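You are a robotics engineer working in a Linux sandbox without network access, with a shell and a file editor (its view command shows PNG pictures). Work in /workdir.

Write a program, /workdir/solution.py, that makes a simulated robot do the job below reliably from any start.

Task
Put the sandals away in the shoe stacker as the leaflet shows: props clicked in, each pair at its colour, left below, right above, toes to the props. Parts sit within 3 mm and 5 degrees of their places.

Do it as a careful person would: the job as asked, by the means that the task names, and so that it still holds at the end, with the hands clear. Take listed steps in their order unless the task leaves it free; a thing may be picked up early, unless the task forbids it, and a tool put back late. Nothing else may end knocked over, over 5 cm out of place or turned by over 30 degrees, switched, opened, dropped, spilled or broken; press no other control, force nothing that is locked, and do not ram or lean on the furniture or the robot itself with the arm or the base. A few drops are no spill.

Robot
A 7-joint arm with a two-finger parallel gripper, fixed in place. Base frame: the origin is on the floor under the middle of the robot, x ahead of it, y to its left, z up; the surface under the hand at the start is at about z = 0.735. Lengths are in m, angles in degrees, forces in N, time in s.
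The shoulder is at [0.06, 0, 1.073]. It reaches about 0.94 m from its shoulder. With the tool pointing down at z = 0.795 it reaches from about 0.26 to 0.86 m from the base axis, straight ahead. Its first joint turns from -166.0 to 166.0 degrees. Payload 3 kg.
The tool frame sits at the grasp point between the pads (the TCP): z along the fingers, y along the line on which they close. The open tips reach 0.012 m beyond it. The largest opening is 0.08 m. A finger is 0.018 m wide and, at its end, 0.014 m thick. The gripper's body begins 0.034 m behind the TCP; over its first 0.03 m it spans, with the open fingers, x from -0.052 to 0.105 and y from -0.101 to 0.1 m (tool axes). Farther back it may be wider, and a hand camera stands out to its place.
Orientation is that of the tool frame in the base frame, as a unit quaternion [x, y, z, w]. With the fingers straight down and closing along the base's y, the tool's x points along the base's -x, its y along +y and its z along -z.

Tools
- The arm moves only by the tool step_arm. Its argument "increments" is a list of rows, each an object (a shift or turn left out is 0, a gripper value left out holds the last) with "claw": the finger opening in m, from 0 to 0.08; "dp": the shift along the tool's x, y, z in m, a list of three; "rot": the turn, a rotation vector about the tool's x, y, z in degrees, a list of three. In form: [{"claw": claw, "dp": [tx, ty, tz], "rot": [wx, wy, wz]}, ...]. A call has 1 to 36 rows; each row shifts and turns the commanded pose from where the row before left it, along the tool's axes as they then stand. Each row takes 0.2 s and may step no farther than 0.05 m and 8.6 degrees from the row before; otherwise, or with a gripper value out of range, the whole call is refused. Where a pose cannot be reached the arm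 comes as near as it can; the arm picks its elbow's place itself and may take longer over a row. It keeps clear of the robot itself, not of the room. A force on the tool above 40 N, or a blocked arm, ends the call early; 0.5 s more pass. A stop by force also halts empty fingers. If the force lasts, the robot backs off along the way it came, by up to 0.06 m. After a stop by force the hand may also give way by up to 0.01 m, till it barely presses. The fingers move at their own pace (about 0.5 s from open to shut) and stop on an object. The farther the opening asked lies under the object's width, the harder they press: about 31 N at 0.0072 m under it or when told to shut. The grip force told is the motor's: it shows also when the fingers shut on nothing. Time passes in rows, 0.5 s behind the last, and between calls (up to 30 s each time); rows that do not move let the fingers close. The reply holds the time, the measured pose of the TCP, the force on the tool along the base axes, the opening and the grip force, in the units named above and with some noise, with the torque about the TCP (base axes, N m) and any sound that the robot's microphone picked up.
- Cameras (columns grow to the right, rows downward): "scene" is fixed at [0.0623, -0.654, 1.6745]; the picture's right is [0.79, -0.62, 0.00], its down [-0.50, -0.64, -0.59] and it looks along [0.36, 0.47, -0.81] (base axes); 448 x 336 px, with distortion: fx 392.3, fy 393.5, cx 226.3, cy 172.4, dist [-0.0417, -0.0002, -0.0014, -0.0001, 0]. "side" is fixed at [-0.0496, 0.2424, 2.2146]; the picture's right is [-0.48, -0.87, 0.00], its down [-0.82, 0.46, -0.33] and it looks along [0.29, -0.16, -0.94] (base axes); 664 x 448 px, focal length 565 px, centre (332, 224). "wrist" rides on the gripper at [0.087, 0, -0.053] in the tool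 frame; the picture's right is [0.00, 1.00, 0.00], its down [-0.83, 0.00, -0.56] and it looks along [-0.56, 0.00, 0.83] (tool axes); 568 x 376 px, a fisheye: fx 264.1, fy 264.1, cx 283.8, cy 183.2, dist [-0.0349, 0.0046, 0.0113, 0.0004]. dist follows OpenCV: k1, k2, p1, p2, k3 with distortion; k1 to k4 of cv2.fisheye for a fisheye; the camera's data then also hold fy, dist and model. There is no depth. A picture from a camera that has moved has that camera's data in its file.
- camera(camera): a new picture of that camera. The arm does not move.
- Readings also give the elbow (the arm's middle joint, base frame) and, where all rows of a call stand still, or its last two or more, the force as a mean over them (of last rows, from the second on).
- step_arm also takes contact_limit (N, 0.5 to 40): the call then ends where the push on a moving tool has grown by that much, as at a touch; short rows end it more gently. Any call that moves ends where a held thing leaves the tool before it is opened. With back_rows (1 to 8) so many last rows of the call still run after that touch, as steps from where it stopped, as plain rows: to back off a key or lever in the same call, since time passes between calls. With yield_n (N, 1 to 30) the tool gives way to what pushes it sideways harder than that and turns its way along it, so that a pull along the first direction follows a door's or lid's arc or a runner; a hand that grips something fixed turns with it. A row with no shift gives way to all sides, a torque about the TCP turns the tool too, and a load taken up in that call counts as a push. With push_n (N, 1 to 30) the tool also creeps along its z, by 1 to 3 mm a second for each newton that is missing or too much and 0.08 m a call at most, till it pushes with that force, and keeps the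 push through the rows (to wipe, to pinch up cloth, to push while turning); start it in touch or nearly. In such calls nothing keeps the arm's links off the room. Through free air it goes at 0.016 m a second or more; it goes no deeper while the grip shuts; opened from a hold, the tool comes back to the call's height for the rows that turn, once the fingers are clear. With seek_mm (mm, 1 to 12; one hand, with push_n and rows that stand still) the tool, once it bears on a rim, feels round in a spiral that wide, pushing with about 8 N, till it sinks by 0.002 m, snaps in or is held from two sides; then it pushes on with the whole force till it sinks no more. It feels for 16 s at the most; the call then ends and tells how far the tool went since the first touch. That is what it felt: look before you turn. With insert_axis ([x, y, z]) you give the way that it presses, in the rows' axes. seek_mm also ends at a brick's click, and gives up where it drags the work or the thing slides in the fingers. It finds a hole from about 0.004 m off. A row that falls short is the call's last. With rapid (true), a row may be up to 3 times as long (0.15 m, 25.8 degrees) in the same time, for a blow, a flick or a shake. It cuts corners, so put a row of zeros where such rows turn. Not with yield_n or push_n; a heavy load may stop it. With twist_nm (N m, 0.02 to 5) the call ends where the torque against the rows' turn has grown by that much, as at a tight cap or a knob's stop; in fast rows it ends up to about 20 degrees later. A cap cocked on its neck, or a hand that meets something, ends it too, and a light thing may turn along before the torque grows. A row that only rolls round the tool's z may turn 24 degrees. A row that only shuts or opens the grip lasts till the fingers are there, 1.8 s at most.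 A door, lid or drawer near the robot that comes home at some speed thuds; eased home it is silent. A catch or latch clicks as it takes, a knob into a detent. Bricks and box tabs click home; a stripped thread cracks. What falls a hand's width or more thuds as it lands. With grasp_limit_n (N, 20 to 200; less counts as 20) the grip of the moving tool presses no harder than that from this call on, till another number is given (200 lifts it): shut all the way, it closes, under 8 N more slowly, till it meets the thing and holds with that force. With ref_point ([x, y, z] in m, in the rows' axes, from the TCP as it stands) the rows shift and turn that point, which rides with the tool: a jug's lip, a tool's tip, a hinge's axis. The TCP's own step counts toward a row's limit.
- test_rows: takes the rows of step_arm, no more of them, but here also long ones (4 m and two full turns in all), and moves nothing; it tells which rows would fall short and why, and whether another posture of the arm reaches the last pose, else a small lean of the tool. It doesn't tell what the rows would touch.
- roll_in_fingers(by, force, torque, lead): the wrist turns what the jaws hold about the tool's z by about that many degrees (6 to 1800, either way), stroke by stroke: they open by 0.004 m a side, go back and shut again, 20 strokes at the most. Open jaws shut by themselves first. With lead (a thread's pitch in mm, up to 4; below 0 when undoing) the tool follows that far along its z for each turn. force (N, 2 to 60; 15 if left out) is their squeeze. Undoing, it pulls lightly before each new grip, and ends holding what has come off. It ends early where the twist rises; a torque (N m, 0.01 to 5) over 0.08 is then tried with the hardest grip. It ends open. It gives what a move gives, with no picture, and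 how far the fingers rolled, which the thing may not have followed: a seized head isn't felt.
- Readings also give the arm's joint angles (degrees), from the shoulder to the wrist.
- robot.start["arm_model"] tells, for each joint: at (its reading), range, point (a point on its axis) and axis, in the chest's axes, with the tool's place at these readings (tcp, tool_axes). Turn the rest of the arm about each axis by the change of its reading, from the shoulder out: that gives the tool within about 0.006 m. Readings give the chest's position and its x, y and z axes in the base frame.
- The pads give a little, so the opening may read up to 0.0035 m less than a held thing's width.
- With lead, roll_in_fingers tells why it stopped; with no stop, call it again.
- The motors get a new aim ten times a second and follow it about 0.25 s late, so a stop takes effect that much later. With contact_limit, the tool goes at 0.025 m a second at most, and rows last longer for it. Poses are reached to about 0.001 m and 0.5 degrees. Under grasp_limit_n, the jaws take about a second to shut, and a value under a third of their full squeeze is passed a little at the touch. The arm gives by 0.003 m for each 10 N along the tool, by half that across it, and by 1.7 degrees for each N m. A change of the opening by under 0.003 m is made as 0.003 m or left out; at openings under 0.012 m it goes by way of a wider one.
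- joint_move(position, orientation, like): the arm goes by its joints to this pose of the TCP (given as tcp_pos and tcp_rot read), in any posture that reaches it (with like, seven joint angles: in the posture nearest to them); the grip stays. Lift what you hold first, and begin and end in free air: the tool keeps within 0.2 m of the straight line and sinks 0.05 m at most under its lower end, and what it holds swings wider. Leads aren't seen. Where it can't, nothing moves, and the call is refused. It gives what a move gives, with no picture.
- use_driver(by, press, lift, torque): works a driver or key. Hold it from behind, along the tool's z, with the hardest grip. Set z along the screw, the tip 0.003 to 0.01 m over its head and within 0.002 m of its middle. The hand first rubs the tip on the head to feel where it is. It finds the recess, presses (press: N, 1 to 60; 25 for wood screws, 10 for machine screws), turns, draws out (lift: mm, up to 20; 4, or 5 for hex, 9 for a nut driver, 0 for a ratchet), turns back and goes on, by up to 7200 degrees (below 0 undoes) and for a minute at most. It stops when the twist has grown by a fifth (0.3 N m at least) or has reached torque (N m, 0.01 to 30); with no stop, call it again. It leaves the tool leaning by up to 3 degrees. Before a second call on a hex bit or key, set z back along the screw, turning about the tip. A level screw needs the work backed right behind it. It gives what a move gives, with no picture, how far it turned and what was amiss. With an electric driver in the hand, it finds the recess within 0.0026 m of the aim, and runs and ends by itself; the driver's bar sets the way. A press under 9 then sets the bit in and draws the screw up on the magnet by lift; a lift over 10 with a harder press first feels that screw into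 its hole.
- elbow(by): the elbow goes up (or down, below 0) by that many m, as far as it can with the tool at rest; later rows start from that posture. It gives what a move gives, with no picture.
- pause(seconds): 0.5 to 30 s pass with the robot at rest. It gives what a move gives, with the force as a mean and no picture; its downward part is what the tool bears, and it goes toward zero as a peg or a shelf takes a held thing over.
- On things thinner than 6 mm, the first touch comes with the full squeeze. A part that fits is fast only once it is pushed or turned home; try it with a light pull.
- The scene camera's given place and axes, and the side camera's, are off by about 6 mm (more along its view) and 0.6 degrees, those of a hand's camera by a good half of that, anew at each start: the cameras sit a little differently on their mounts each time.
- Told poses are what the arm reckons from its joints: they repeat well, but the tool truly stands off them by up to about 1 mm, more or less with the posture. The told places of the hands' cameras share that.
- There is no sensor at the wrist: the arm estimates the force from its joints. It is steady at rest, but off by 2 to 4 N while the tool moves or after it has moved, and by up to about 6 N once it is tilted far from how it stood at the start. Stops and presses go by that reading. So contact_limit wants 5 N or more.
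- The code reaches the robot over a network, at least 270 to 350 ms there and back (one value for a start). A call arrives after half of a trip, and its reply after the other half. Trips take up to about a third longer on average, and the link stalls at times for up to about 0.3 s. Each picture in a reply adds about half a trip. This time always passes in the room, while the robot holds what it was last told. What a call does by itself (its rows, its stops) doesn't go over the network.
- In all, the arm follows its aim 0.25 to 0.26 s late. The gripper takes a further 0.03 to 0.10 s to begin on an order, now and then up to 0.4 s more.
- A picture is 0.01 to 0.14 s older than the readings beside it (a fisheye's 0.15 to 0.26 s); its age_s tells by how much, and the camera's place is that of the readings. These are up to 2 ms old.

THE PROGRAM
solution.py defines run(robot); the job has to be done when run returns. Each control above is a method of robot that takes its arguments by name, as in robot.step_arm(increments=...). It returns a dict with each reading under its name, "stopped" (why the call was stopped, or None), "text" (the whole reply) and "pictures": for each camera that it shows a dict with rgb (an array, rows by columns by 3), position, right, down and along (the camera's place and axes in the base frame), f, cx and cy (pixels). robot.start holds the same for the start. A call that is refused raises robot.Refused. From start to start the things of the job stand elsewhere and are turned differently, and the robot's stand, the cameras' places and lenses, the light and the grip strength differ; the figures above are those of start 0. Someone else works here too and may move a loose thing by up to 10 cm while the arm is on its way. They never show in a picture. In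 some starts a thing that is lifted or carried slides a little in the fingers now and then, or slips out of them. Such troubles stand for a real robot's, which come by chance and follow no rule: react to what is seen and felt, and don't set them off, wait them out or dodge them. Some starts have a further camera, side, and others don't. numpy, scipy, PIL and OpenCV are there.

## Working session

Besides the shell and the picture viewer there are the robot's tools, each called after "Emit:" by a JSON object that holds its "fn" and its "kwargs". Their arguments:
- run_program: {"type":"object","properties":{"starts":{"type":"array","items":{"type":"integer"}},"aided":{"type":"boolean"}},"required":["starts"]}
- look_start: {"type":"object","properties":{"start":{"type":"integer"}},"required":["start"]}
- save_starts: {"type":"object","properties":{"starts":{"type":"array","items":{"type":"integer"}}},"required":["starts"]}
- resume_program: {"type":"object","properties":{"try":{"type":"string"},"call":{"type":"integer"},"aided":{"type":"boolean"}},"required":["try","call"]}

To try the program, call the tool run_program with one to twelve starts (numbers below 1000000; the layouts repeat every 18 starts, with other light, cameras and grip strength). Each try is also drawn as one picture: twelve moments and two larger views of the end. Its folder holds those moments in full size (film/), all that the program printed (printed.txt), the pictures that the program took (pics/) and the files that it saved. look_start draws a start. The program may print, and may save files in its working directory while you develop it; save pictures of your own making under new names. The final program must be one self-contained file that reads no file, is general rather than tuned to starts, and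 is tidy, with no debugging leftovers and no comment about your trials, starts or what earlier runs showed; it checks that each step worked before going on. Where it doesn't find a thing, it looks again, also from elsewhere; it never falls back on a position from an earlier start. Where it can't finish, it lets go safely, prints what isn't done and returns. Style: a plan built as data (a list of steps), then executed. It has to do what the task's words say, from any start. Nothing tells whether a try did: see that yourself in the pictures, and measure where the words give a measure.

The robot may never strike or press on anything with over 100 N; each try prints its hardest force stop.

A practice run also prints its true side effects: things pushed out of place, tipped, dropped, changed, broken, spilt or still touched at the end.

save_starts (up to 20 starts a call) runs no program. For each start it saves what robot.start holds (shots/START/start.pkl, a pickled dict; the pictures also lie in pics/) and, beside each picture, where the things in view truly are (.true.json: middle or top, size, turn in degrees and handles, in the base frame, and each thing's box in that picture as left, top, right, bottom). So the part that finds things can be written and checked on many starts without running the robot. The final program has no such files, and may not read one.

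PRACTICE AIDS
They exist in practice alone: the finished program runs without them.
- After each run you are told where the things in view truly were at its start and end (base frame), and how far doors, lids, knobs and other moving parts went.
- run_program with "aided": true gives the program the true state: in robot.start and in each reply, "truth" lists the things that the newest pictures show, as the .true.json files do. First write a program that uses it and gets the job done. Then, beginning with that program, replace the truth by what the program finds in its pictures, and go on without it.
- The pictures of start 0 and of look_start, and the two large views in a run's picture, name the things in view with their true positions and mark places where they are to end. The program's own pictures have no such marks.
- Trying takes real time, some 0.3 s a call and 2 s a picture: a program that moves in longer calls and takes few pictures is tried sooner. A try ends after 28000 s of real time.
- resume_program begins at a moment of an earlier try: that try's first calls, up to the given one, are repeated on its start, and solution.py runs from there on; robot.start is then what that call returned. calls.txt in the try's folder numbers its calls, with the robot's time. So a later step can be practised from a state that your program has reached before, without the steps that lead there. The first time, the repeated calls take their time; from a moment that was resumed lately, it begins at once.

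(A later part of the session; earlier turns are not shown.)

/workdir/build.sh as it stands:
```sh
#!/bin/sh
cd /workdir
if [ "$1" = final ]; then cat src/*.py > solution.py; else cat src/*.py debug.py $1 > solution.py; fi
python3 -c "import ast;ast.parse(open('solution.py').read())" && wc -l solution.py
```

```bash
cd /workdir; cat src/e_scene.py
```

```text
# --------------------------------------------------------------------------------------- scene

TABLE_Z = 735.0
BOARD_Z, BAY_Z = TABLE_Z + 8, TABLE_Z + 22.5

# pose: the hand in the part's frame. opening, closing, parting: what the fingers are told before, for and
# after the grip. foam: the width of what they squash, if anything.
Grip = namedtuple('Grip', 'pose opening closing parting foam', defaults=[0])
# rests: the attitudes in which it may lie, upright first. twins: poses of it that are as good.
# echoes: wrong poses that look much like the right one. sag: extra room to leave under it when it is carried.
Kind = namedtuple('Kind', 'name shape grips rests twins echoes sag')


def leaning(x, y, z, yaws, pitches):
    """Hand poses over a point; a leaning hand is raised so that its tips go no deeper."""
    return [pose(x, y, z + 9 * abs(np.sin(np.radians(p))) + 12 * (np.cos(np.radians(p)) - 1), yaw, p)
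            for p in pitches for yaw in yaws]


def prop_kind():
    flat, sideways = pose(pitch=-90), pose(yaw=90, pitch=-90)
    grips = [Grip(pose(z=z, pitch=pitch), 80, 0, 76) for pitch in (0, -12, 12) for z in (52, 58)]
    grips += [Grip(pose(z=z) @ flat @ G, 80, 0, 78) for z in (57, 45, 30)
              for G in leaning(0, 0, 5.5, (0, 180), (22, 14, 7, 0, -20))]
    grips += [Grip(pose(z=56, yaw=90), 40, 0, 30)]
    grips += [Grip(pose(z=z) @ sideways @ pose(z=22, yaw=yaw, pitch=pitch), 40, 0, 30)
              for z in (52, 35) for pitch in (25, 0, -25) for yaw in (0, 180)]
    grips += [Grip(pose(z=14, pitch=180, yaw=90) @ pose(pitch=pitch), 40, 0, 30) for pitch in (0, 30)]
    rests = [pose(), pose(37, 0, 7.8, pitch=90), pose(37, 0, 35) @ inv(sideways)]
    return Kind('prop', PROP, grips, rests, [pose(), pose(yaw=180)], [], 20)


def deck_kind():
    grips = [Grip(G, opening, 0, 66) for opening in (74, 66) for x in (-15, -40, 15, -65, 45)
             for G in leaning(x, 0, 13.2, (0, 180), (0, -12, 12, -25))]
    echoes = [pose(x, yaw=yaw) for yaw in (0, 180) for x in (0, -20, 20)][1:]
    return Kind('deck', DECK, grips, [pose()], [pose()], [E @ pose(-3.6 * (E[0, 0] < 0)) for E in echoes], 30)


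def sandal_kind(colour, side):
    grips = [Grip(G, opening, 31, 56, 44.8) for opening in (68, 56) for x in (-21, -37, -8, -53)
             for G in leaning(x, 2.2 * side, 13.5, (0, 180), (0, -12, 12, -25))]
    grips += [Grip(G, 76, 44, 70, 57.5) for G in leaning(36, 0, 19, (0, 180), (0, -15, 15, -30))]
    grips += [Grip(pose(36, 0, 32, yaw, pitch), 54, 0, 50) for pitch in (0, 15, -15, 24, -24, -33) for yaw in (90, -90)]
    name = f"{'left' if side > 0 else 'right'} {colour} sandal"
    return Kind(name, sandal_shape(COLOURS[colour], side), grips, [pose()], [pose()], [], 30)


class Part:
    """A thing to be put in. Once it is seated, by a step of the plan, it rides with the base."""

    def __init__(self, kind):
        self.kind, self.pose, self.seated, self.clicked = kind, None, None, False

    def solids(self):
        return self.pose @ self.kind.shape.solids


def merit(shape, T, share, count, views):
    """How well a fitted pose is borne out, by its edges and its colours (0 to 1)."""
    weights = np.array([abs(weight) for _, _, weight in shape.patches])
    return 0.7 * share * min(1, count / 45) + 0.3 * likeness(shape, T[None], views)[0] @ weights / weights.sum()


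def misfit(A, B):
    """The distance and the angle between two poses of a part. Height, which pictures tell least well, counts half."""
    miss = offset(A, B)
    return norm(miss[:3] * (1, 1, 0.5)), norm(miss[3:])


class Scene:
    """Where the base, the board, the leaflet and the parts are, as far as the pictures have shown."""

    def __init__(self):
        self.base = self.board = self.leaflet = self.grey = None
        self.mount, self.bays = np.eye(4), {}
        kinds = [prop_kind()] * 3 + [deck_kind()] * 3 + [sandal_kind(c, s) for c in COLOURS for s in (1, -1)]
        self.parts = [Part(kind) for kind in kinds]

    def others(self, *but):
        return [part for part in self.parts if part.pose is not None and part not in but]

    def solids(self, *but):
        """The boxes of everything that stands on the board, but for the parts named."""
        fixed = [T @ shape.solids for T, shape in ((self.base, BASE), (self.leaflet, LEAFLET)) if T is not None]
        return np.concatenate([np.zeros((0, 4, 4)), *fixed, *(part.solids() for part in self.others(*but))])

    def over(self, solids, *but):
        """The parts that lie in or over these boxes, but for those named."""
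        above = np.concatenate([pose(z=z) @ solids for z in range(5, 90, 8)])
        return [part for part in self.others(*but) if not part.clicked and gap(part.solids(), above) < -1.5
                and (not part.seated or part.solids()[:, 2, 3].min() > solids[:, 2, 3].min())]

    def ground(self):
        """The boxes of the table, the board and the wall at the table's left end."""
        if self.board is None:
            return boxes((250, 1200, -900, 900, 0, TABLE_Z))
        table = boxes((-200, 600, -900, 700, -60, -8), (-600, 600, 585, 700, -60, 600))
        return self.board @ np.concatenate([BOARD.solids, table])

    def stacker(self):
        """The base and the parts seated on it, as one shape."""
        whole = joined((BASE, pose()), *((p.kind.shape, inv(self.base) @ p.pose) for p in self.others() if p.seated))
        patches = [(points[~hidden(points + 2 * UP, 2000 * UP, whole.solids)], tint, weight)
                   for points, tint, weight in whole.patches if weight > 0]
        return whole._replace(patches=[patch for patch in patches if len(patch[0])])

    def move_base(self, seen):
        """Take over where on the board the base was seen, and what is seated on it."""
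        base = pose(*seen[:2, 3], self.base[2, 3], heading(seen))
        for part in self.others():
            if part.seated:
                part.pose = base @ inv(self.base) @ part.pose
        self.base = base

    def sight_base(self, views):
        """The base's pose as these views show it, or None if it is not about where it was."""
        loose = [box for part in self.others() if not part.seated for box in part.solids()]
        T, share, count = fit(self.stacker(), self.base, views, (4, 4, 1.5, 0.3, 0.3, 1.5), loose,
                              (14, 8, 5, 3, 3, 2, 2))
        if count < 60 or share < 0.5:
            return None
        self.move_base(T)
        return T

    def find_base(self, views, frame, half):
        """Search the views for the base; True if it is found."""
        shape = BASE if self.base is None else self.stacker()
        found = []
        for _, T in Survey(views, frame, half).candidates(shape, np.eye(4), 4, turns=72):
            T = home_in(shape, T, views, np.array((5, 5, 1, 0.1, 0.1, 3)))
            found.append(fit(shape, T, views, (8, 8, 5, 0.5, 0.5, 4), reaches=(8, 6, 4, 3, 3, 2)))
        T, share, count = max(found, key=lambda result: result[1])
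        if share < 0.55 or count < 200:
            return False
        if self.base is None:
            self.base = at_height(T, BAY_Z)
        self.move_base(T)
        return True

    def calibrate(self, views):
        """Find how the camera sits on its mount, from views of the base with the hand turned about."""
        marks, sightings = lattice((-100, 0, 100), (-130, 0, 130), (0,)), []
        for view in views:
            T, share, count = fit(BASE, self.base, [view], (8, 8, 5, 1, 1, 2), reaches=(14, 8, 5, 3, 3, 2, 2))
            if share > 0.6 and count > 300:
                sightings.append((view, view.project(apply(T, marks)), view.sees(apply(T, marks))))

        def misses(x):
            points = apply(self.base @ pose(*x[6:]), marks)
            rows = [(view.project(points, view.told @ nudge(x[:6])) - at)[seen] for view, at, seen in sightings]
            return np.r_[np.concatenate(rows, None), x[:3] / 6, x[3:6] / 0.6, self.base[2, 3] + x[8] - BAY_Z]

        if len(sightings) < 4:
            return False
        best = least_squares(misses, np.zeros(10), loss='soft_l1', f_scale=0.5)
        if np.median(abs(best.fun)) > 0.6:
            return False
        self.mount, self.base = nudge(best.x[:6]), self.base @ pose(*best.x[6:])
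        for view in views:
            view.camera = view.told @ self.mount
        return True

    def read_colours(self, views):
        """Take the grey of the board beside the base, and then each bay's colour; True if all three show."""
        beside = apply(self.base, lattice(range(-200, 110, 10), [*range(-440, -165, 10), *range(170, 445, 10)], (-14.5,)))
        colours = np.vstack([sample(view.rgb, view.project(beside)[None])[0][view.sees(beside)] for view in views])
        self.grey = np.percentile(colours, 40, axis=0)
        for _ in range(3):
            self.grey = np.median(colours[abs(np.log((colours + 3) / (self.grey + 3))).max(1) < 0.25], axis=0)
        for view in views:
            view.classify(self.grey)
        frame = Shape(None, [(BAY_FRAME, tint, 1) for tint in COLOURS.values()], None)
        marks = likeness(frame, np.array([self.base @ pose(y=y) for y in BAYS]), views)
        bays = {list(COLOURS)[row.argmax()]: y for row, y in zip(marks, BAYS)}
        self.bays = bays if len(bays) == len(BAYS) else {}
        return bool(self.bays)

    def find_board_and_leaflet(self, views):
        """Search for both near the base; True if both are found."""
        guess = home_in(BOARD, self.base @ pose(-50, 0, -14.5), views, np.array((30, 30, 0.1, 0.1, 0.1, 4)))
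        self.board, share, _ = fit(BOARD, guess, views, (20, 20, 0.1, 0.1, 0.1, 3), self.solids(), (16, 12, 8, 5, 3, 3))
        found = []
        for _, T in Survey(views, self.board @ pose(300, -80, -8), (200, 360)).candidates(LEAFLET, pose(yaw=-40), 8, 16, 80):
            T = home_in(LEAFLET, T, views, np.array((4, 4, 0.1, 0.1, 0.1, 4)))
            found.append(fit(LEAFLET, T, views, (5, 5, 1, 0.3, 0.3, 5)))
        T, leaflet_share, count = max(found, key=lambda result: result[1])
        if leaflet_share > 0.7 and count > 60:
            self.leaflet = T
        return share > 0.4 and self.leaflet is not None

    def sight(self, part, guess, views, doubt, echoes=True, reaches=(12, 8, 5, 3, 3, 2, 2)):
        """Fit a part from a guess and from its echoes: the best pose, its share of edges found, their count."""
        kind, others = part.kind, self.solids(part)
        best = fit(kind.shape, guess, views, doubt, others, reaches)
        if echoes and kind.echoes:
            fits = [best] + [fit(kind.shape, best[0] @ E, views, doubt, others, (4, 3, 2)) for E in kind.echoes]
            best = max(fits, key=lambda f: merit(kind.shape, *f, views) + 0.03 * (f is fits[0]))
        return best

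    def is_gone(self, part, views):
        """Whether the views show that the part is not where it was."""
        _, share, count = self.sight(part, part.pose, views, (1.5, 1.5, 1, 1, 1, 1.5), False, (5, 3, 2))
        return count > 50 and share < 0.35

    def check(self, views):
        """Follow the parts that are still about where they were, and forget where the others were."""
        for part in sorted(self.others(), key=lambda part: -part.pose[2, 3]):
            if part.clicked or (part.seated and self.over(part.solids(), part)):
                continue
            T, share, count = self.sight(part, part.pose, views, (3, 3, 1, 1.5, 1.5, 3), reaches=(6, 4, 3, 2, 2))
            distance, angle = misfit(part.pose, T)
            if count >= 60 and share < 0.5:
                part.pose, part.seated = None, None
            elif count >= 60 and (not part.seated or distance > 1.8 or angle > 3):
                part.pose, part.seated = T, None

    def search(self, views, strays):
        """Look for the parts whose places are not known: flat on the board or, as strays, anyhow on anything."""
        survey = Survey(views, self.board @ pose(80), (300, 620))
        doubt = np.array((5, 5, 7, 10, 10, 7) if strays else (4, 4, 1.5, 1.5, 1.5, 5))
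        found, lost = [], {part.kind.name: part for part in self.parts if part.pose is None}
        for part in lost.values():
            kind = part.kind
            rests = [raised(rest, z) for rest in kind.rests for z in (0, 16, 36, 60)] if strays else kind.rests[:1]
            for rest in rests:
                for _, T in survey.candidates(kind.shape, rest, 4 + 2 * sum(p.kind is kind for p in self.parts)):
                    if self.is_free(kind, T, 8):
                        T, share, count = self.sight(part, home_in(kind.shape, T, views, doubt), views, doubt)
                        if count > 80:
                            found.append((merit(kind.shape, T, share, count, views), kind, T))
        for mark, kind, T in sorted(found, key=lambda result: -result[0]):
            waiting = [part for part in self.parts if part.kind is kind and part.pose is None]
            if waiting and mark > 0.62 and self.is_free(kind, T, 4):
                waiting[0].pose = T

    def is_free(self, kind, T, slack):
        """Whether a part could be at this pose without lying in another or under the table."""
        solids = T @ kind.shape.solids
        taken = [part.solids() for part in self.others()]
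        return corners(solids)[:, 2].min() > TABLE_Z - slack and all(gap(solids, S) > -slack for S in taken)
```

```bash
cd /workdir; cat src/f_hand.py
```

```text
# ------------------------------------------------------------------------------------ handling

# Hand poses for looking: for the base, in the robot's frame; then all round, in the base's frame.
OVERVIEWS = [pose(60, yaw=yaw) @ pose(390, 0, 1060, pitch=-20) for yaw in (22, -22, 62, -62)]
LOOKOUTS = [pose(-40, 320, 250, 0, -24), pose(0, 310, 200, 0, 2), pose(-60, 60, 200, 80, -15),
            pose(-30, 0, 250, 0, -22), pose(-30, 0, 130, 0, 5), pose(-60, -60, 200, -80, -15),
            pose(0, -310, 200, 0, 2), pose(-40, -320, 250, 0, -24)]
FURTHER_LOOKOUTS = [pose(-60, -400, 240, -70, -22), pose(-110, -100, 170, 30, -30), pose(40, 0, 200, 0, -10),
                    pose(-110, 100, 170, -30, -30), pose(-60, 400, 240, 70, -22)]
STAND_OFF = pose(-25, 0, 80)
# How a part may have slid and swung in the fingers, and the space between their pads.
SLIDES = [pose(x, 0, z, pitch=pitch) for x, z, pitch in
          product((0, -6, 6), range(0, -36, -7), (0, -6, 6, -13, 13, -21, 21, -30, 30, -40, 40))]
PINCH = boxes((-9, 9, -40, 40, -10, 10))

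# A way to take a part. at: its pose, or the twin of it that the grip is meant for.
Way = namedtuple('Way', 'strain at grip')


class Handler:
    """Looks at things, takes hold of them, carries them and sets them down."""

    def __init__(self, robot):
        self.robot, self.arm, self.scene = robot, Arm(robot), Scene()
        self.held = self.grip = self.load = None

    def body(self):
        """The boxes of the hand and of what it holds, in the hand's frame."""
        load = [self.load @ self.held.kind.shape.solids] if self.held else []
        return np.concatenate([PALM, fingers(self.arm.opening), *load])

    def route(self, goal, turn):
        """A way to the goal: up, across at the lowest height that is clear, and down."""
        start, unfolded = self.arm.hand, self.arm.linkage.unfolded
        body = sagging = self.body()
        things, ground = self.scene.solids(self.held), self.scene.ground()
        hanging = max(T[2, 3] - corners(T @ body)[:, 2].min() for T in (start, goal))
        if self.held:
            sagged = inv(start) @ raised(start @ self.load, -self.held.kind.sag)
            sagging = np.concatenate([body, sagged @ self.held.kind.shape.solids])

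        def climb(foot, z):
            top = unfolded(at_height(foot, max(foot[2, 3], z)))
            knee = at_height(foot, min(foot[2, 3] + 22, top[2, 3]))
            slope = between(knee, top, step=20)
            if norm(top[:2, 3] - foot[:2, 3]) < 1 or any(gap(T @ body, things) < 4 for T in slope):
                return [foot, *between(foot, at_height(foot, top[2, 3]), step=20)]
            return [foot, knee, *slope]

        for z in BOARD_Z + 50 + hanging + np.arange(0, 350, 8):
            up, down = climb(start, z), climb(goal, z)
            stops = [up[-1], *map(unfolded, between(up[-1], down[-1], turn)), down[-1]]
            across = [up[-1], *(T for A, B in zip(stops, stops[1:]) for T in between(A, B, step=40))]
            if all(gap(T @ sagging, things) > 18 and gap(T @ sagging, ground) > 0 for T in across):
                return up[1:] + across + down[-2::-1]
        return None

    def travel(self, goal):
        if abs(self.arm.joints[2]) > 55 and self.arm.linkage.twist(self.arm.linkage.solve(goal)) < 1.5:
            self.regroup(goal)
        for regrouped in (False, True):
            for turn in self.arm.turns(goal):
                path = self.route(goal, turn)
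                if path and self.arm.can_follow(path):
                    return self.arm.follow(path)
            if not regrouped:
                self.regroup(goal)
        raise OutOfReach('there is no clear way within reach')

    def regroup(self, goal):
        """Take a posture that suits the goal, in free air high over the table."""
        linkage = self.arm.linkage
        bearing = linkage.polar(self.scene.base if self.scene.base is not None else goal)[1]
        home = pose(*linkage.points[0, :2], yaw=bearing) @ pose(420, 0, 1080)
        turn, goal_turn = (wrap(bearing - linkage.polar(T)[1]) for T in (self.arm.hand, goal))
        path = self.route(pose(*home[:3, 3], heading(self.arm.hand) + turn), turn)
        if path is None:
            raise OutOfReach('there is no clear way up')
        self.arm.follow(path)
        self.arm.swing(pose(*home[:3, 3], heading(goal) + goal_turn))

    def look(self):
        picture = self.robot.camera(camera='wrist')['pictures']['wrist']
        view = View(picture, self.arm.hand, fingers(self.arm.opening), self.scene.mount)
        view.classify(0.6 * np.median(view.rgb, axis=(0, 1)) if self.scene.grey is None else self.scene.grey)
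        return view

    def look_from(self, T):
        """Take a picture from this pose, or from one higher up or nearer in that can be had."""
        T, linkage = T.copy(), self.arm.linkage
        while gap(T @ self.body(), self.scene.solids()) < 20:
            T = raised(T, 10)
        for _ in range(20):
            joints = linkage.solve(T)
            if joints is not None and joints[3] < FOLDED + 1 and gap(T @ self.body(), self.scene.ground()) > 5:
                break
            T[:2, 3] += (linkage.points[0, :2] - T[:2, 3]) * np.copysign(0.03, linkage.polar(T)[0] - 420)
        self.travel(T)
        return self.look()

    def find_base(self):
        self.scene.base = None
        for overview in OVERVIEWS:
            self.arm.glide(at_height(self.arm.hand, overview[2, 3]))
            if self.scene.find_base([self.look_from(overview)], overview @ pose(pitch=20) @ pose(z=BAY_Z - 1060), (330, 520)):
                return
        raise Trouble('the base is not to be seen')

    def survey(self):
        """Look all round, and bring the scene up to date."""
        scene, views = self.scene, []
        if not scene.bays:
            self.find_base()
        for lookouts in (LOOKOUTS, FURTHER_LOOKOUTS):
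            middle = scene.base if scene.leaflet is None else scene.board @ pose(50, 0, 14.5)
            for T in lookouts:
                with suppress(OutOfReach):
                    views.append(self.look_from(middle @ T))
            if not scene.bays and not (scene.calibrate(views) and scene.read_colours(views)):
                continue
            if scene.sight_base(views) is None and not scene.find_base(views, middle, (200, 250)):
                continue
            if scene.leaflet is None and not scene.find_board_and_leaflet(views):
                continue
            before = {part: part.pose for part in scene.others()}
            scene.check(views)
            for strays in (True,) if scene.others() else (False, True):
                if len(scene.others()) < len(scene.parts):
                    scene.search(views, strays)
            for part, T in before.items():
                if part.pose is None and scene.over(T @ part.kind.shape.solids):
                    part.pose = T
            if len(scene.others()) == len(scene.parts) or lookouts is FURTHER_LOOKOUTS:
                return
        raise Trouble('the stacker and its leaflet could not be made out')

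    def strain(self, part, at, grip, opening):
        """How awkward it is to have the part at this pose in this grip; infinite if it cannot be."""
        hand, body = at @ grip.pose, np.concatenate([PALM, fingers(opening)])
        if corners(hand @ body)[:, 2].min() < TABLE_Z - 2 or gap(grip.pose @ body, part.kind.shape.solids) < 1:
            return np.inf
        things = np.concatenate([self.scene.solids(part), self.scene.ground()])
        room = min(gap(raised(hand, h) @ body, things) for h in (4, 20, 45))
        if room < 2:
            return np.inf
        linkage, twist = self.arm.linkage, 0
        for T in (hand, raised(hand, 25), linkage.unfolded(raised(hand, 75))):
            joints = linkage.solve(T)
            if joints is None or gap(linkage.forearm(joints), things) < 10:
                return np.inf
            twist = max(twist, linkage.twist(joints))
        return 3 * max(0, 5 - room) + twist

    def ways(self, part, at, target=None):
        """The ways to take a part that lies at a pose, for a target if one is given."""
        for rank, grip in enumerate(part.kind.grips):
            strain = rank / 8
            if target is not None:
                suits = slant((target @ grip.pose)[:3, 2]) < 40 and abs(grip.pose[1, 1]) > 0.9
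                strain += self.strain(part, target, grip, grip.parting) if suits else np.inf
            for twin in part.kind.twins if strain < np.inf else ():
                way = Way(strain + self.strain(part, at @ twin, grip, grip.opening), at @ twin, grip)
                if way.strain < np.inf:
                    yield way

    def best_way(self, part, at, target=None):
        """The least awkward of those ways, or None if there is none."""
        best = None
        for way in self.ways(part, at, target):
            if best is None or way.strain < best.strain:
                best = way
            if best.strain < 1:
                break
        return best

    def spots(self, part, rest, near, shun=None):
        """Free spots on the board for a part in this attitude, those nearest to the given poses first."""
        board, solids, others = self.scene.board, part.kind.shape.solids, self.scene.solids(part)
        places = sorted((board @ pose(x, y) for x in range(-125, 126, 25) for y in range(-400, 401, 25)),
                        key=lambda T: sum(norm(T[:3, 3] - N[:3, 3]) for N in near))
        spots = [T for place in places for T in (place @ pose(yaw=yaw) @ rest for yaw in range(0, 360, 30))
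                 if (abs(corners(inv(board) @ T @ solids)[:, :2]) < (165, 440)).all()
                 and gap(T @ solids, others) > 20 and (shun is None or gap(T @ solids, shun) > 55)]
        return spots[::len(spots) // 150 + 1]

    def stopover(self, part, target=None, shun=None):
        """A way to take a part, and a free spot from which it gets on towards the target; or None."""
        kind, body = part.kind, np.concatenate([PALM, fingers(80)])
        ways = sorted(self.ways(part, part.pose), key=lambda way: way.strain)

        def serves(grip, rest):
            return corners(rest @ grip.pose @ body)[:, 2].min() > -2

        def onward(spot, rest):
            if rest is kind.rests[0]:
                way = self.best_way(part, spot, target)
                return way.strain if way else np.inf
            return min((self.strain(part, spot @ twin, grip, grip.opening) for twin in kind.twins
                        for grip in kind.grips if serves(grip, kind.rests[0])), default=np.inf)

        for rest in kind.rests:
            usable = [way for way in ways if serves(way.grip, rest)][:5]
            spots = self.spots(part, rest, [T for T in (part.pose, target) if T is not None], shun) if usable else []
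            for bearable, way, spot in product((2, 8, 99), usable, spots):
                if self.strain(part, spot, way.grip, way.grip.parting) < bearable and onward(spot, rest) < bearable:
                    return way, spot
        return None

    def approach(self, part, way):
        """Go up to a part and find its pose closely; False if the grip then no longer suits."""
        part.pose, grip = way.at, way.grip
        views = [self.look_from(part.pose @ grip.pose @ STAND_OFF)]
        T, share, count = self.scene.sight(part, part.pose, views, (6, 6, 2, 2, 2, 6))
        if merit(part.kind.shape, T, share, count, views) < 0.6:
            part.pose = part.seated = None
            raise Trouble(f'the {part.kind.name} is not where it was')
        part.pose = T
        for other in self.scene.others(part):
            if not other.seated and gap(other.solids(), part.solids()) < 60 and self.scene.is_gone(other, views):
                raise Trouble(f'the {other.kind.name} has been moved')
        return self.strain(part, T, grip, grip.opening) < np.inf

    def pick(self, part, grip):
        arm, goal = self.arm, part.pose @ grip.pose
        self.grip = grip
        arm.set_fingers(grip.opening)
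        self.travel(raised(goal, 40 if arm.linkage.polar(goal)[0] > 300 else 25))
        if not arm.feel(goal, 8):
            if arm.hand[2, 3] - goal[2, 3] > 4:
                raise Trouble(f'the fingers met something at the {part.kind.name}')
            arm.glide(raised(arm.hand, 1))
        arm.set_fingers(grip.closing)
        if not arm.has_something():
            raise Trouble(f'the fingers missed the {part.kind.name}')
        part.seated, arm.holding = None, True
        self.held, self.load = part, inv(arm.hand) @ part.pose

    def sight_load(self, views):
        """Find how the held part sits in the fingers, in which it may have slid or swung; False if unclear."""
        part, hand = self.held, self.arm.hand
        squash = self.arm.opening / self.grip.foam if self.grip.foam else 1
        shape = joined((part.kind.shape, np.diag([1, squash, 1, 1]) @ self.load))
        doubt, others = (3, 1.5, 3, 1.5, 4, 2), self.scene.solids(part)
        fits = [fit(shape, hand, views, doubt, others, (8, 5, 3, 2, 2))]
        if fits[0][1] < 0.75:
            fits += [fit(shape, hand @ slide, views, doubt, others, (12, 8, 5, 3, 2, 2))
                     for slide in SLIDES if gap(slide @ shape.solids, PINCH) < 0]
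        T, share, count = max(fits, key=lambda f: merit(shape, *f, views) + 0.06 * (f is fits[0]))
        if share < 0.45 or count < 30:
            return False
        # Squashed foam looks turned although the pads hold it straight.
        self.load = nudge(offset(hand, T) * (1, 1, 1, 1, 1, not self.grip.foam)) @ self.load
        part.pose = hand @ self.load
        return True

    def line_up(self, place, hovers):
        """Bring the held part over a place on the base, by sight; returns the hand's pose for that place."""
        (high, low), name = hovers, self.held.kind.name
        goal, hover = self.scene.base @ place @ inv(self.load), high
        self.travel(raised(goal, hover))
        for _ in range(6):
            views = [self.look()]
            seen, base = self.sight_load(views), self.scene.sight_base(views)
            slide = offset(self.grip.pose, inv(self.load))
            if not seen or norm(slide[:3]) > 14 or norm(slide[3:]) > 20:
                raise Trouble(f'the {name} has shifted too far in the fingers')
            if base is None:
                raise Trouble('the base is not where it was')
            before, goal = goal, base @ place @ inv(self.load)
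            if gap(goal @ PALM, self.scene.solids(self.held)) < 2:
                raise Trouble(f'there is no room for the hand to put the {name} in')
            change = abs(offset(before, goal)).max()
            if hover == low and change < 1:
                break
            hover = low if change < 4 else high
            self.arm.glide(raised(goal, hover))
        self.arm.settle(raised(goal, low))
        return goal

    def lower(self, goal):
        """Let the held part down until it bears; False if that is well above the goal."""
        for force in (6, 9):
            self.arm.feel(raised(goal, -1.5), force, step=3)
            if self.arm.hand[2, 3] - goal[2, 3] < 3:
                return True
        return False

    def click_in(self, goal):
        """Push the held part into its socket until it snaps; False if it stays on the rim."""
        arm = self.arm
        arm.sounds = ''
        arm.feel(goal, 10, step=2)
        if 'snap' not in arm.sounds and arm.hand[2, 3] - goal[2, 3] > 6:
            arm.send([{}] * 8, push_n=25, seek_mm=3, insert_axis=(-UP @ (arm.hand @ TO_TOOL)[:3, :3]).tolist())
        if 'snap' not in arm.sounds and arm.hand[2, 3] - goal[2, 3] > 8:
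            return False
        for force in (25, 30):
            if 'snap' not in arm.sounds:
                arm.send([{}] * 10, push_n=force)
        self.held.clicked = arm.sounds.rfind('snap') > arm.sounds.rfind('pop')
        return True

    def release(self):
        part, self.held, self.arm.holding = self.held, None, False
        part.pose = self.arm.hand @ self.load
        self.arm.set_fingers(self.grip.parting)

    def set_down(self, spot):
        """Put the held part on a spot of the board."""
        self.travel(raised(spot @ inv(self.load), 45))
        if self.sight_load([self.look()]):
            with suppress(OutOfReach):
                self.travel(raised(spot @ inv(self.load), 15))
        self.arm.feel(raised(self.arm.hand, -50), 7)
        self.release()

    def let_go(self):
        """After trouble: put down what is still held, and draw the open hand up."""
        arm, part = self.arm, self.held
        with suppress(Trouble, self.robot.Refused):
            if part and arm.has_something():
                grip = self.grip._replace(pose=inv(self.load))
                spots = (spot for rest in part.kind.rests for spot in self.spots(part, rest, [arm.hand]))
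                spot = next((spot for spot in spots if self.strain(part, spot, grip, grip.parting) < 8), None)
                if spot is not None:
                    self.set_down(spot)
        if self.held:
            arm.holding = False
            if arm.has_something():
                arm.feel(at_height(arm.hand, TABLE_Z), 8)
            self.release()
            part.pose = None
        if self.grip and arm.opening < self.grip.parting - 3:
            arm.set_fingers(self.grip.parting)
        arm.send(arm.rows(between(arm.hand, at_height(arm.hand, max(arm.hand[2, 3], BAY_Z + 150)), step=15)))
```

```bash
cd /workdir; cat src/g_job.py; cat debug.py; cat stress.py
```

```text
# ----------------------------------------------------------------------------------------- job

# Where the parts go, in the frame of their bay.
SOCKET, FLOOR, RAMP = pose(101), pose(), pose(2.9, 0, 44.3, pitch=12.8)
TREAD = RAMP @ pose(-18.7, 0, 9)

# hovers: the heights over its place at which the part is lined up. clicks: whether it is pushed home.
Step = namedtuple('Step', 'part bay place hovers clicks')
PLAN = [*(Step('prop', colour, SOCKET, (50, 19), True) for colour in COLOURS),
        *(Step(f'left {colour} sandal', colour, FLOOR, (45, 10), False) for colour in COLOURS),
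        *(Step('deck', colour, RAMP, (45, 14), False) for colour in COLOURS),
        *(Step(f'right {colour} sandal', colour, TREAD, (45, 10), False) for colour in COLOURS)]
MOST_MISHAPS, MOST_TRIES = 25, 12


class Job(Handler):
    """Carries out the plan, always at the first step that does not hold yet."""

    def to_do(self):
        return [step for step in PLAN if not any(part.seated is step for part in self.scene.parts)]

    def place(self, step):
        return pose(y=self.scene.bays[step.bay]) @ step.place

    def misfit(self, part, step, at):
        """How far off the step's place a pose in the base's frame is: (distance, angle)."""
        return min((misfit(self.place(step) @ twin, at) for twin in part.kind.twins), key=lambda miss: miss[1])

    def blocker(self, solids, *but):
        """The uppermost part that lies in or over these boxes and can be taken away, if any."""
        top = max(self.scene.over(solids, *but), key=lambda part: part.solids()[:, 2, 3].min(), default=None)
        return top and (self.blocker(top.solids(), top, *but) or top)

    def put_aside(self, part, target=None, shun=None):
        """Move a part to a free spot of the board; False if there is no way to do that."""
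        found = self.stopover(part, target, shun)
        if found and self.approach(part, found[0]):
            self.pick(part, found[0].grip)
            self.set_down(found[1])
        return bool(found)

    def make_room(self, part, *targets):
        """Put aside something that is close to a part or to where it has to go, if possible something loose."""
        near = np.concatenate([T @ part.kind.shape.solids for T in (part.pose, *targets)])
        distances = {other: gap(other.solids(), near) for other in self.scene.others(part) if not other.clicked}
        for other in sorted(distances, key=lambda other: (bool(other.seated), distances[other])):
            if distances[other] < 50 and self.put_aside(self.blocker(other.solids(), other, part) or other, shun=near):
                return
        raise Trouble(f'the {part.kind.name} cannot be taken where it lies')

    def inspect(self, part, step, hand):
        """Look at a part that should be in its place, and count it as seated if it is."""
        scene = self.scene
        part.pose = scene.base @ self.place(step) if part.clicked else part.pose
        part.seated = step if part.clicked else None
        views = [self.look_from(hand @ STAND_OFF)]
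        base = scene.sight_base(views)
        if base is None:
            raise Trouble('the base is not where it was')
        T, share, count = scene.sight(part, base @ self.place(step), views, (4, 4, 1.5, 2, 2, 4))
        if merit(part.kind.shape, T, share, count, views) < 0.55:
            part.pose, part.seated, part.clicked = None, None, False
            raise Trouble(f'the {step.part} is not to be seen in its place')
        if not part.clicked:
            distance, angle = self.misfit(part, step, inv(base) @ T)
            part.pose = scene.base @ inv(base) @ T
            part.seated = step if distance < 1.9 and angle < 3 and not step.clicks else None

    def put_in(self, step):
        for _ in range(3):
            goal = self.line_up(self.place(step), step.hovers)
            if self.click_in(goal) if step.clicks else self.lower(goal):
                return
        raise Trouble(f'the {step.part} does not go into its place')

    def attempt(self, step):
        """Do the step or, if something has to be done first, that."""
        scene = self.scene
        target = scene.base @ self.place(step)
        parts = [part for part in scene.others() if part.kind.name == step.part and not part.seated]
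        if not parts:
            raise Trouble(f'no {step.part} is to be seen')
        part = min(parts, key=lambda part: norm(part.pose[:3, 3] - target[:3, 3]))
        other = self.blocker(target @ part.kind.shape.solids, part) or self.blocker(part.solids(), part)
        if other:
            return self.put_aside(other, shun=target @ part.kind.shape.solids) or self.make_room(other)
        distance, angle = self.misfit(part, step, inv(scene.base) @ part.pose)
        if distance < 4 and angle < 6 and not step.clicks:
            linkage = self.arm.linkage
            hands = [part.pose @ grip.pose for grip in part.kind.grips[:2]]
            self.inspect(part, step, min(hands, key=lambda T: linkage.twist(linkage.solve(T @ STAND_OFF))))
            if part.seated:
                return
        way = self.best_way(part, part.pose, target)
        if way is None:
            return self.put_aside(part, target) or self.make_room(part, target)
        if not self.approach(part, way):
            return
        distance, angle = self.misfit(part, step, inv(scene.base) @ part.pose)
        self.pick(part, way.grip)
        if step.clicks and distance < 8 and angle < 10:
            self.click_in(self.arm.hand)
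            part.clicked = part.clicked or distance < 2
        else:
            self.put_in(step)
        self.release()
        self.inspect(part, step, self.arm.hand)

    def work(self):
        """Go on until a survey finds every step done, or until trying again is of no use."""
        tries, mishaps, sure = [0] * len(PLAN), 0, False
        while mishaps < MOST_MISHAPS and max(tries) <= MOST_TRIES:
            try:
                if not sure:
                    self.survey()
                    if not self.to_do():
                        return
                step = self.to_do()[0]
                tries[[s is step for s in PLAN].index(True)] += 1
                self.attempt(step)
                sure = bool(self.to_do())
            except (Trouble, self.robot.Refused) as trouble:
                print(f'Looking again: {trouble}')
                mishaps, sure = mishaps + 1, False
                self.let_go()


def run(robot):
    job = Job(robot)
    job.work()
    for step in job.to_do():
        print(f'Not done: the {step.part} in the {step.bay} bay')


# ======== development only
import pickle as _pickle, time as _time, traceback as _tb, zlib as _zlib
np.set_printoptions(precision=1, suppress=True, linewidth=200)
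_real_run = run
_LOG = []
_STATE = {'t': 0, 'n': 0, 'pic': 0, 'truth': None, 'job': None}
def log(*a):
    _LOG.append('[%3d p%d %5.1f] ' % (_STATE['n'], _STATE['pic'], _STATE['t']) + ' '.join(str(x) for x in a))
class Recorder:
    def __init__(s, robot):
        s._r = robot; s.start = robot.start; s.Refused = robot.Refused; s.tape = [('start', {}, s._pack(robot.start))]
    def _pack(s, r):
        r = dict(r); r['pictures'] = {k: dict(p, rgb=cv2.imencode('.png', p['rgb'])[1].tobytes()) for k, p in r.get('pictures', {}).items() if k == 'wrist'}; return r
    def __getattr__(s, name):
        def call(**kw):
            try: r = getattr(s._r, name)(**kw)
            except s.Refused as e:
                s.tape.append((name, kw, 'REFUSED ' + str(e))); log('REFUSED', name, e); raise
            s.tape.append((name, kw, s._pack(r)))
            _STATE['n'] += 1
            _STATE['t'] = r.get('time', _STATE['t'])
            if name == 'camera': _STATE['pic'] += 1
            if r.get('truth') and name == 'camera': _STATE['truth'] = r['truth']
            if name == 'test_rows':
                if 'fall short' in r['text']: log('   test:', r['text'][r['text'].find('(row'):][:90].replace('\n', ' '))
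            elif name != 'camera':
                extra = [l[:110] for l in r['text'].split('\n') if not l.startswith(('time', 'tcp_', 'ft_force', 'moment', 'grip_w', 'grasp_f', 'joint', 'elbow', 'chest', 'stops so', 'mean force'))]
                if extra: log('   >>', name, extra, 'F', r.get('ft_force'))
            return r
        return call
def _truth(name, T):
    tr = _STATE['truth']
    if not tr: return ''
    key = {'prop': 'deck prop', 'deck': 'stacker deck', 'base': 'stacker base'}.get(name) or name.split()[1]
    c = {'prop': (0, 0, 37.5), 'deck': (0, 0, 10.4), 'base': (0, 0, 6)}.get(name, (0, 0, 19.8))
    p = apply(T, np.array([c], float))[0]
    ts = [t for t in tr if t['name'].startswith(key)]
    if not ts: return 'truth: not in view'
    t = min(ts, key=lambda t: norm(np.array(t['centre']) * 1000 - p))
    yaw = t['yaw'] + (0 if 'sandal' in name else 90); dy = wrap(heading(T) - yaw)
    if name == 'prop': dy = (dy + 90) % 180 - 90
    return 'err %s yaw %.1f tilt %.1f/%s' % ((p - np.array(t['centre']) * 1000) @ pose(yaw=heading(T))[:3, :3], dy, slant(T[:3, 2]), t['tilt'])
def _six(T): return np.r_[T[:3, 3], heading(T), np.degrees(np.arcsin(T[2, 0])), np.degrees(np.arcsin(T[2, 1]))]
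def _hook(cls, name, after=None, before=None):
    f = getattr(cls, name)
    def g(self, *a, **k):
        if before: before(self, *a, **k)
        t = _time.process_time(); r = f(self, *a, **k); _STATE['dt'] = _time.process_time() - t
        if after: after(self, r, *a, **k)
        return r
    setattr(cls, name, g)
def _parts(sc):
    for p in sc.parts:
        log('     ', p.kind.name, 'MISSING' if p.pose is None else (_six(inv(sc.base) @ p.pose), 'seated' if p.seated else '', _truth(p.kind.name, p.pose)))
def _sight(sc, r, part, guess, views, *a, **k):
    if len(views) == 1 or tuple(a[0]) == (3, 3, 1, 1.5, 1.5, 3):
        log('   sight', part.kind.name, 'share %.2f n %d merit %.2f' % (r[1], r[2], merit(part.kind.shape, *r, views)), 'moved', offset(guess, r[0]), _truth(part.kind.name, r[0]) if len(views) == 1 else '')
_hook(Scene, 'sight', _sight)
_hook(Scene, 'sight_base', lambda sc, r, *a: log('   base', None if r is None else (_six(inv(_STATE['b0']) @ r), _truth('base', r)), 'share %.2f n %d' % _STATE['fit'][1:]), lambda sc, *a: _STATE.update(b0=sc.base))
_hook(Scene, 'find_base', lambda sc, r, *a: log('find_base', r, None if sc.base is None else (_six(sc.base), _truth('base', sc.base)), '%.1fs' % _STATE['dt']))
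_hook(Scene, 'calibrate', lambda sc, r, *a: log('calibrate', r, offset(np.eye(4), sc.mount).round(2).tolist(), _six(sc.base), _truth('base', sc.base)))
_hook(Scene, 'read_colours', lambda sc, r, *a: log('colours', r, sc.grey, sc.bays))
_hook(Scene, 'find_board_and_leaflet', lambda sc, r, *a: log('board', r, _six(inv(sc.base) @ sc.board), None if sc.leaflet is None else _six(inv(sc.base) @ sc.leaflet)))
_hook(Scene, 'search', lambda sc, r, v, strays: log('search', strays, len(sc.others()), '%.1fs' % _STATE['dt']))
_hook(Handler, 'survey', lambda h, r: _parts(h.scene), lambda h: log('SURVEY'))
_hook(Handler, 'regroup', None, lambda h, g: log('REGROUP', h.arm.joints))
_hook(Handler, 'stopover', lambda h, r, p, *a: log('stopover', p.kind.name, None if r is None else (_six(r[0].grip.pose), _six(inv(h.scene.base) @ r[1])), '%.1fs' % _STATE['dt']))
_hook(Handler, 'approach', None, lambda h, p, w: log(' approach', p.kind.name, _six(inv(h.scene.base) @ p.pose), 'grip', _six(w.grip.pose), w.grip.opening, 'strain %.1f' % w.strain))
_hook(Handler, 'pick', lambda h, r, p, g: log(' picked', offset(p.pose @ g.pose, h.arm.hand), 'w %.1f f %.1f' % (h.arm.opening, h.arm.squeeze), h.arm.joints.round()))
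_hook(Handler, 'sight_load', lambda h, r, v: log('   load', r, offset(h.grip.pose, inv(h.load)), 'fits', _STATE['fits'] - _STATE['f0'], 'first %.2f n %d' % _STATE['hist'][_STATE['f0']], 'best %.2f' % max(x[0] for x in _STATE['hist'][_STATE['f0']:]), _truth(h.held.kind.name, h.held.pose)), lambda h, v: _STATE.update(f0=_STATE['fits']))
_hook(Handler, 'line_up', lambda h, r, *a: log(' lined up', offset(r, h.arm.hand), h.arm.joints.round()))
_hook(Handler, 'lower', lambda h, r, g: log(' lowered', r, offset(g, h.arm.hand)))
_hook(Handler, 'click_in', lambda h, r, g: log(' click', r, h.held.clicked, offset(g, h.arm.hand)))
_hook(Handler, 'let_go', None, lambda h: log('TROUBLE', _tb.format_exc().strip().split('\n')[-1], _six(h.arm.hand), 'w %.1f' % h.arm.opening))
_hook(Arm, 'settle', lambda a, r, g: log('   settled in', _STATE['n'] - _STATE['n0'], offset(g, a.hand).round(2).tolist()), lambda a, g: _STATE.update(n0=_STATE['n']))
_hook(Job, 'attempt', None, lambda j, s: log('STEP', s.part, s.bay))
_hook(Job, 'inspect', lambda j, r, p, s, h: log(' INSPECT', s.part, s.bay, bool(p.seated), min((offset(j.scene.base @ j.place(s) @ t, p.pose) for t in p.kind.twins), key=norm)))
_hook(Job, 'work', None, lambda j: _STATE.update(job=j))
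_fit = fit
def fit(*a, **k):
    _STATE['fit'] = r = _fit(*a, **k); _STATE['fits'] += 1; _STATE['hist'].append(r[1:]); return r
_STATE.update(fits=0, hist=[]); MOST_MISHAPS, MOST_TRIES = 7, 7
def run(robot):
    rec = Recorder(robot); t0 = _time.process_time()
    try: _real_run(rec)
    except Exception:
        log(_tb.format_exc()); print(_tb.format_exc()[-600:])
    finally:
        log('END cpu %.0f' % (_time.process_time() - t0))
        if type(robot).__name__ != 'Tape':
            open('log.txt', 'w').write('\n'.join(_LOG) + '\n'); _pickle.dump(rec.tape, open('tape.pkl', 'wb'))
        print('calls', _STATE['n'], 'pics', _STATE['pic'], 'time', _STATE['t'])

# ======== development only: drops on purpose, to exercise the recovery
_P, _MAXDROPS = 0.4, 6
MOST_MISHAPS, MOST_TRIES = 12, 7
_follow = Arm.follow
def _drop_follow(self, path):
    if 'rng' not in _STATE:
        _STATE['rng'] = np.random.default_rng(int(self.robot.start['pictures']['wrist']['rgb'].sum())); _STATE['drops'] = 0
    rng, job = _STATE['rng'], _STATE['job']
    if self.holding and len(path) >= 12 and _STATE['drops'] < _MAXDROPS and rng.random() < _P * (0.5 if job.held.kind.name == 'prop' else 1):
        k = int(rng.integers(3, len(path))); rows = self.rows(path)[:k + 2]; rows[k]['claw'] = 0.08; _STATE['drops'] += 1
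        log('DROP', job.held.kind.name, 'row', k, 'of', len(path), _six(inv(job.scene.base) @ path[k] @ job.load))
        self.holding = False; self.send(rows); self.holding = True
        raise Trouble('it slipped out of the fingers')
    return _follow(self, path)
Arm.follow = _drop_follow
def _tilts(h, *a):
    seen = {}
    for v in _STATE.pop('truths', []):
        for t in v: seen[t['name'], tuple(np.round(t['centre'], 2))] = t
    for t in seen.values():
        if t['tilt'] > 3 and not 11 < t['tilt'] < 15: log('TILTED', t['name'], t['tilt'], apply(inv(h.scene.base), np.array([t['centre']]) * 1000)[0], t['yaw'], t['foot_top_z'])
_hook(Handler, 'look', lambda h, v: _STATE.setdefault('truths', []).append(_STATE['truth'] or []))
_hook(Handler, 'survey', _tilts, lambda h: _STATE.pop('truths', None))
```

```bash
cd /workdir; ./build.sh final; cat t31.py; cat dev.py; cat replay.py; cat lg.sh; ls runs; ls shots
```

```text
1378 solution.py
from dev import *
from replay import Tape
def plan(run):
    R=recorded(run); sc,V=first_survey(R); sc.search(V,False)
    job=Job(Tape(run)); job.scene=sc
    for step in PLAN:
        target=sc.base@job.place(step); parts=[p for p in sc.others() if p.kind.name==step.part and not p.seated]
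        if not parts: continue
        part=min(parts,key=lambda p:norm(p.pose[:3,3]-target[:3,3])); t=time.time(); w=job.best_way(part,part.pose,target)
        L=job.arm.linkage
        print(step.part,step.bay,part.pose[:2,3].round(), w and ('%.1f'%w.strain,six(w.grip.pose).tolist(),L.solve(at_height(w.at@w.grip.pose,BAY_Z+120)).round().tolist(),L.solve(target@w.grip.pose).round().tolist()),'%.1fs'%(time.time()-t))
        part.pose,part.seated=target,step
for r in sys.argv[1:]: plan(r)
import pickle,time,sys,glob,os
src=''.join(open(f).read() for f in sorted(glob.glob('/workdir/src/*.py')))
exec(compile(src,'sol','exec'),globals())
np.set_printoptions(precision=2,suppress=True,linewidth=200)
FLIP=np.diag([-1.,1,-1,1])
def finger_boxes(w):
    h=w/2
    return boxes(*[b for s in (-1,1) for b in ((-10,10,s*(h-2),s*(h+15),-13,13),(-12,12,s*(h+4),s*(h+36),-36,-8))])
def tool_of(pic):
    C=np.eye(4); C[:3,:3]=Rotation.from_matrix(np.array([pic['right'],pic['down'],pic['along']]).T).as_matrix(); C[:3,3]=np.array(pic['position'])*1000
    M=np.eye(4); M[:3,:3]=Rotation.from_matrix(np.array([[0,1,0],[-0.829,0,-0.559],[-0.559,0,0.829]]).T).as_matrix(); M[:3,3]=87,0,-53
    return C@inv(M)
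def load(run,mount=np.eye(4)):
    S=pickle.load(open(f'/workdir/runs/{run}/shots.pkl','rb')); Vs=[]
    for s in S:
        p=s['pictures']['wrist']; T=tool_of(p); v=View(p,T@finger_boxes(s.get('w',0.08)*1000),mount); v.tag=s.get('tag'); v.truth=s.get('truth'); v.tool=T; v.raw=p['rgb']; Vs.append(v)
    return Vs
def truth_pose(t):
    yaw=t['yaw']+(90 if 'sandal' not in t['name'] else 0)
    z=757.5 if t['name']=='stacker base' else t['foot_top_z'][0]*1000
    return pose(t['centre'][0]*1000,t['centre'][1]*1000,z,yaw)
def draw(v,items,zoom=2,crop=None,others=()):
    im=cv2.resize(v.raw[...,::-1],None,fx=zoom,fy=zoom,interpolation=cv2.INTER_CUBIC); im=(im*(0.75+0.25*cv2.resize(v.field,None,fx=zoom,fy=zoom)[...,None])).astype(np.uint8); allp=[]
    sol=np.array([b for sh,T in items for b in T@sh.solids]+list(others))
    for sh,T in items:
        P=apply(T,sh.edges[:,:3]); uv=v.project(P[v.sees_edges(placed(sh.edges,T),sol)]); allp.append(uv)
        for a in (uv+0.5)*zoom-0.5: cv2.circle(im,tuple(np.round(a).astype(int)),1 if zoom>1 else 0,(0,255,0),-1)
    if crop is not None:
        c=allp[0].mean(0) if len(allp[0]) else np.array([284,188]); o=np.clip((c-crop).astype(int),0,[568-2*crop[0],376-2*crop[1]])*zoom
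        im=im[o[1]:o[1]+2*crop[1]*zoom,o[0]:o[0]+2*crop[0]*zoom]
    return im[::-1,::-1].copy()
def sheet(ims,n,out='/workdir/v/a.png'):
    ims=list(ims)
    while len(ims)%n: ims.append(ims[0]*0)
    cv2.imwrite(out,np.vstack([np.hstack(ims[i:i+n]) for i in range(0,len(ims),n)]))
def calibrate_dev(Vs,B,use=None):
    marks=lattice((-100,0,100),(-130,0,130),(0,)); obs=[]
    for v in (Vs if use is None else [Vs[i] for i in use]):
        T,share,n=fit(BASE,B,[v],(8,8,5,1,1,2),reaches=(12,8,5,3,3,2,2))
        if share>0.6 and n>250: obs.append((v,v.project(apply(T,marks)),v.sees(apply(T,marks))))
    def res(x):
        P=apply(B@pose(*x[6:]),marks); M=nudge(x[:6])
        return np.concatenate([(v.project(P,v.told@M)-q)[ok].ravel() for v,q,ok in obs]+[x[:3]/4,x[3:6]/0.4,[(B[2,3]+x[8]-757.5)/0.3]])
    r=least_squares(res,np.zeros(10),loss='soft_l1',f_scale=0.5); x=r.x
    for v in Vs: v.camera=v.told@nudge(x[:6])
    return B@pose(*x[6:]),x,len(obs),np.median(abs(r.fun))
def six(T): return np.r_[T[:3,3],heading(T),np.degrees(np.arcsin(np.clip(T[2,0],-1,1))),np.degrees(np.arcsin(np.clip(T[2,1],-1,1)))].round(1)
def recorded(run):
    """the wrist pictures of a recorded run with the hand's pose, the opening and the truth"""
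    out=[]; last=None
    for n,kw,r in pickle.load(open(f'/workdir/runs/{run}/tape.pkl','rb')):
        if isinstance(r,str): continue
        if 'tcp_pos' in r: last=r
        if n=='camera':
            p=r['pictures']['wrist']; p=dict(p,rgb=cv2.imdecode(np.frombuffer(p['rgb'],np.uint8),1))
            T=np.eye(4); T[:3]=np.c_[Rotation.from_quat(last['tcp_rot']).as_matrix(),np.array(last['tcp_pos'])*1000]
            out.append((p,T@TO_TOOL,last['grip_width']*1000,r.get('truth')))
    return out
def mkview(rec,sc):
    p,H,w,tr=rec; v=View(p,H,fingers(w),sc.mount); v.raw=p['rgb']; v.hand=H; v.truth=tr
    v.classify(0.6*np.median(v.rgb,axis=(0,1)) if sc.grey is None else sc.grey); return v
def first_survey(R,n0=1):
    sc=Scene(); v=mkview(R[n0-1],sc); ov=OVERVIEWS[n0-1]
    assert sc.find_base([v],ov@pose(pitch=20)@pose(z=BAY_Z-1060),(330,520))
    V=[mkview(r,sc) for r in R[n0:n0+6]]
    assert sc.calibrate(V) and sc.read_colours(V); sc.sight_base(V); assert sc.find_board_and_leaflet(V)
    return sc,V
def terr(name,T,views):
    key={'prop':'deck prop','deck':'stacker deck','base':'stacker base'}.get(name) or name.split()[1]
    c={'prop':(0,0,37.5),'deck':(0,0,10.4),'base':(0,0,6)}.get(name,(0,0,19.8)); p=apply(T,np.array([c],float))[0]
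    ts=[t for v in views for t in (v.truth or []) if t['name'].startswith(key)]
    if not ts: return 'no truth'
    t=min(ts,key=lambda t:norm(np.array(t['centre'])*1000-p)); dy=wrap(heading(T)-t['yaw']-(0 if 'sandal' in name else 90))
    if name=='prop': dy=(dy+90)%180-90
    return 'err %s yaw %.1f tilt %.1f/%s'%(((p-np.array(t['centre'])*1000)@pose(yaw=heading(T))[:3,:3]).round(1),dy,slant(T[:3,2]),t['tilt'])
def show_parts(sc,V):
    for p in sc.parts:
        if p.pose is None: print('  ',p.kind.name,'MISSING'); continue
        _,sh,n=sc.sight(p,p.pose,V,(1,1,1,1,1,1),False,(2,)); print('  ',p.kind.name,six(inv(sc.base)@p.pose),'share %.2f n %d merit %.2f'%(sh,n,merit(p.kind.shape,p.pose,sh,n,V)),terr(p.kind.name,p.pose,V))
"""replay.py RUN [own]: run the current (or the run's own) program on a recorded tape until it diverges"""
import pickle,sys,glob,numpy as np,cv2
class Diverged(BaseException): pass
class Tape:
    replay=True
    class Refused(Exception): pass
    def __init__(s,run,stop=None):
        s.tape=pickle.load(open(f'/workdir/runs/{run}/tape.pkl','rb')); s.i=0; s.start=s.unpack(s.tape[0][2]); s.stop=stop; s.pics=0
    def unpack(s,r):
        r=dict(r); r['pictures']={k:dict(p,rgb=cv2.imdecode(np.frombuffer(p['rgb'],np.uint8),1)) for k,p in r['pictures'].items()}; return r
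    def __getattr__(s,name):
        def call(**kw):
            s.i+=1
            if s.stop is not None and s.pics>=s.stop and name!='test_rows': raise Diverged('stop')
            if s.i>=len(s.tape) or s.tape[s.i][0]!=name: raise Diverged(f'{s.i} {name} vs {s.tape[min(s.i,len(s.tape)-1)][0]}')
            r=s.tape[s.i][2]; s.pics+=name=='camera'
            if isinstance(r,str): raise s.Refused(r)
            return s.unpack(r)
        return call
def replay(run,own=False,stop=None,patch=None):
    src=open(f'/workdir/runs/{run}/solution.py').read() if own else ''.join(open(f).read() for f in sorted(glob.glob('/workdir/src/*.py'))+['/workdir/debug.py'])
    G={'__name__':'sol'}; exec(compile(src,'sol','exec'),G); G['VIEWS']=[]
    G['_hook'](G['Handler'],'look',lambda h,v:(G['VIEWS'].append(v),setattr(v,'hand',h.arm.hand),setattr(v,'truth',G['_STATE']['truth'])))
    if patch: patch(G)
    try: G['run'](Tape(run,stop))
    except Diverged as e: G['_LOG'].append('DIVERGED '+str(e))
    return G
if __name__=='__main__':
    G=replay(sys.argv[1],len(sys.argv)>2); print('\n'.join(G['_LOG']))
#!/bin/sh
# lg.sh RUN : the outline of a run's log
grep -v "   sight\|       \|   base\|   load\|settled\|force on the tool changed\|^\[.*\] search" /workdir/runs/$1/log.txt | cut -c1-${2:-170}
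002_start0
003_start0
004_start0
005_start1
005_start12
005_start15
005_start3
005_start5
005_start7
006_start8
007_start0
008_start0
009_start0
009_start1
009_start8
010_start0
010_start1
010_start8
011_start18
012_start0
012_start1
012_start8
013_start20
013_start21
013_start22
013_start23
013_start24
013_start25
013_start27
013_start28
013_start29
013_start31
013_start32
013_start34
014_start36
014_start37
014_start38
014_start39
014_start40
014_start41
014_start44
014_start46
014_start48
014_start50
014_start51
014_start53
0
1
10
11
12
13
14
15
16
17
2
3
4
5
6
7
8
9
```

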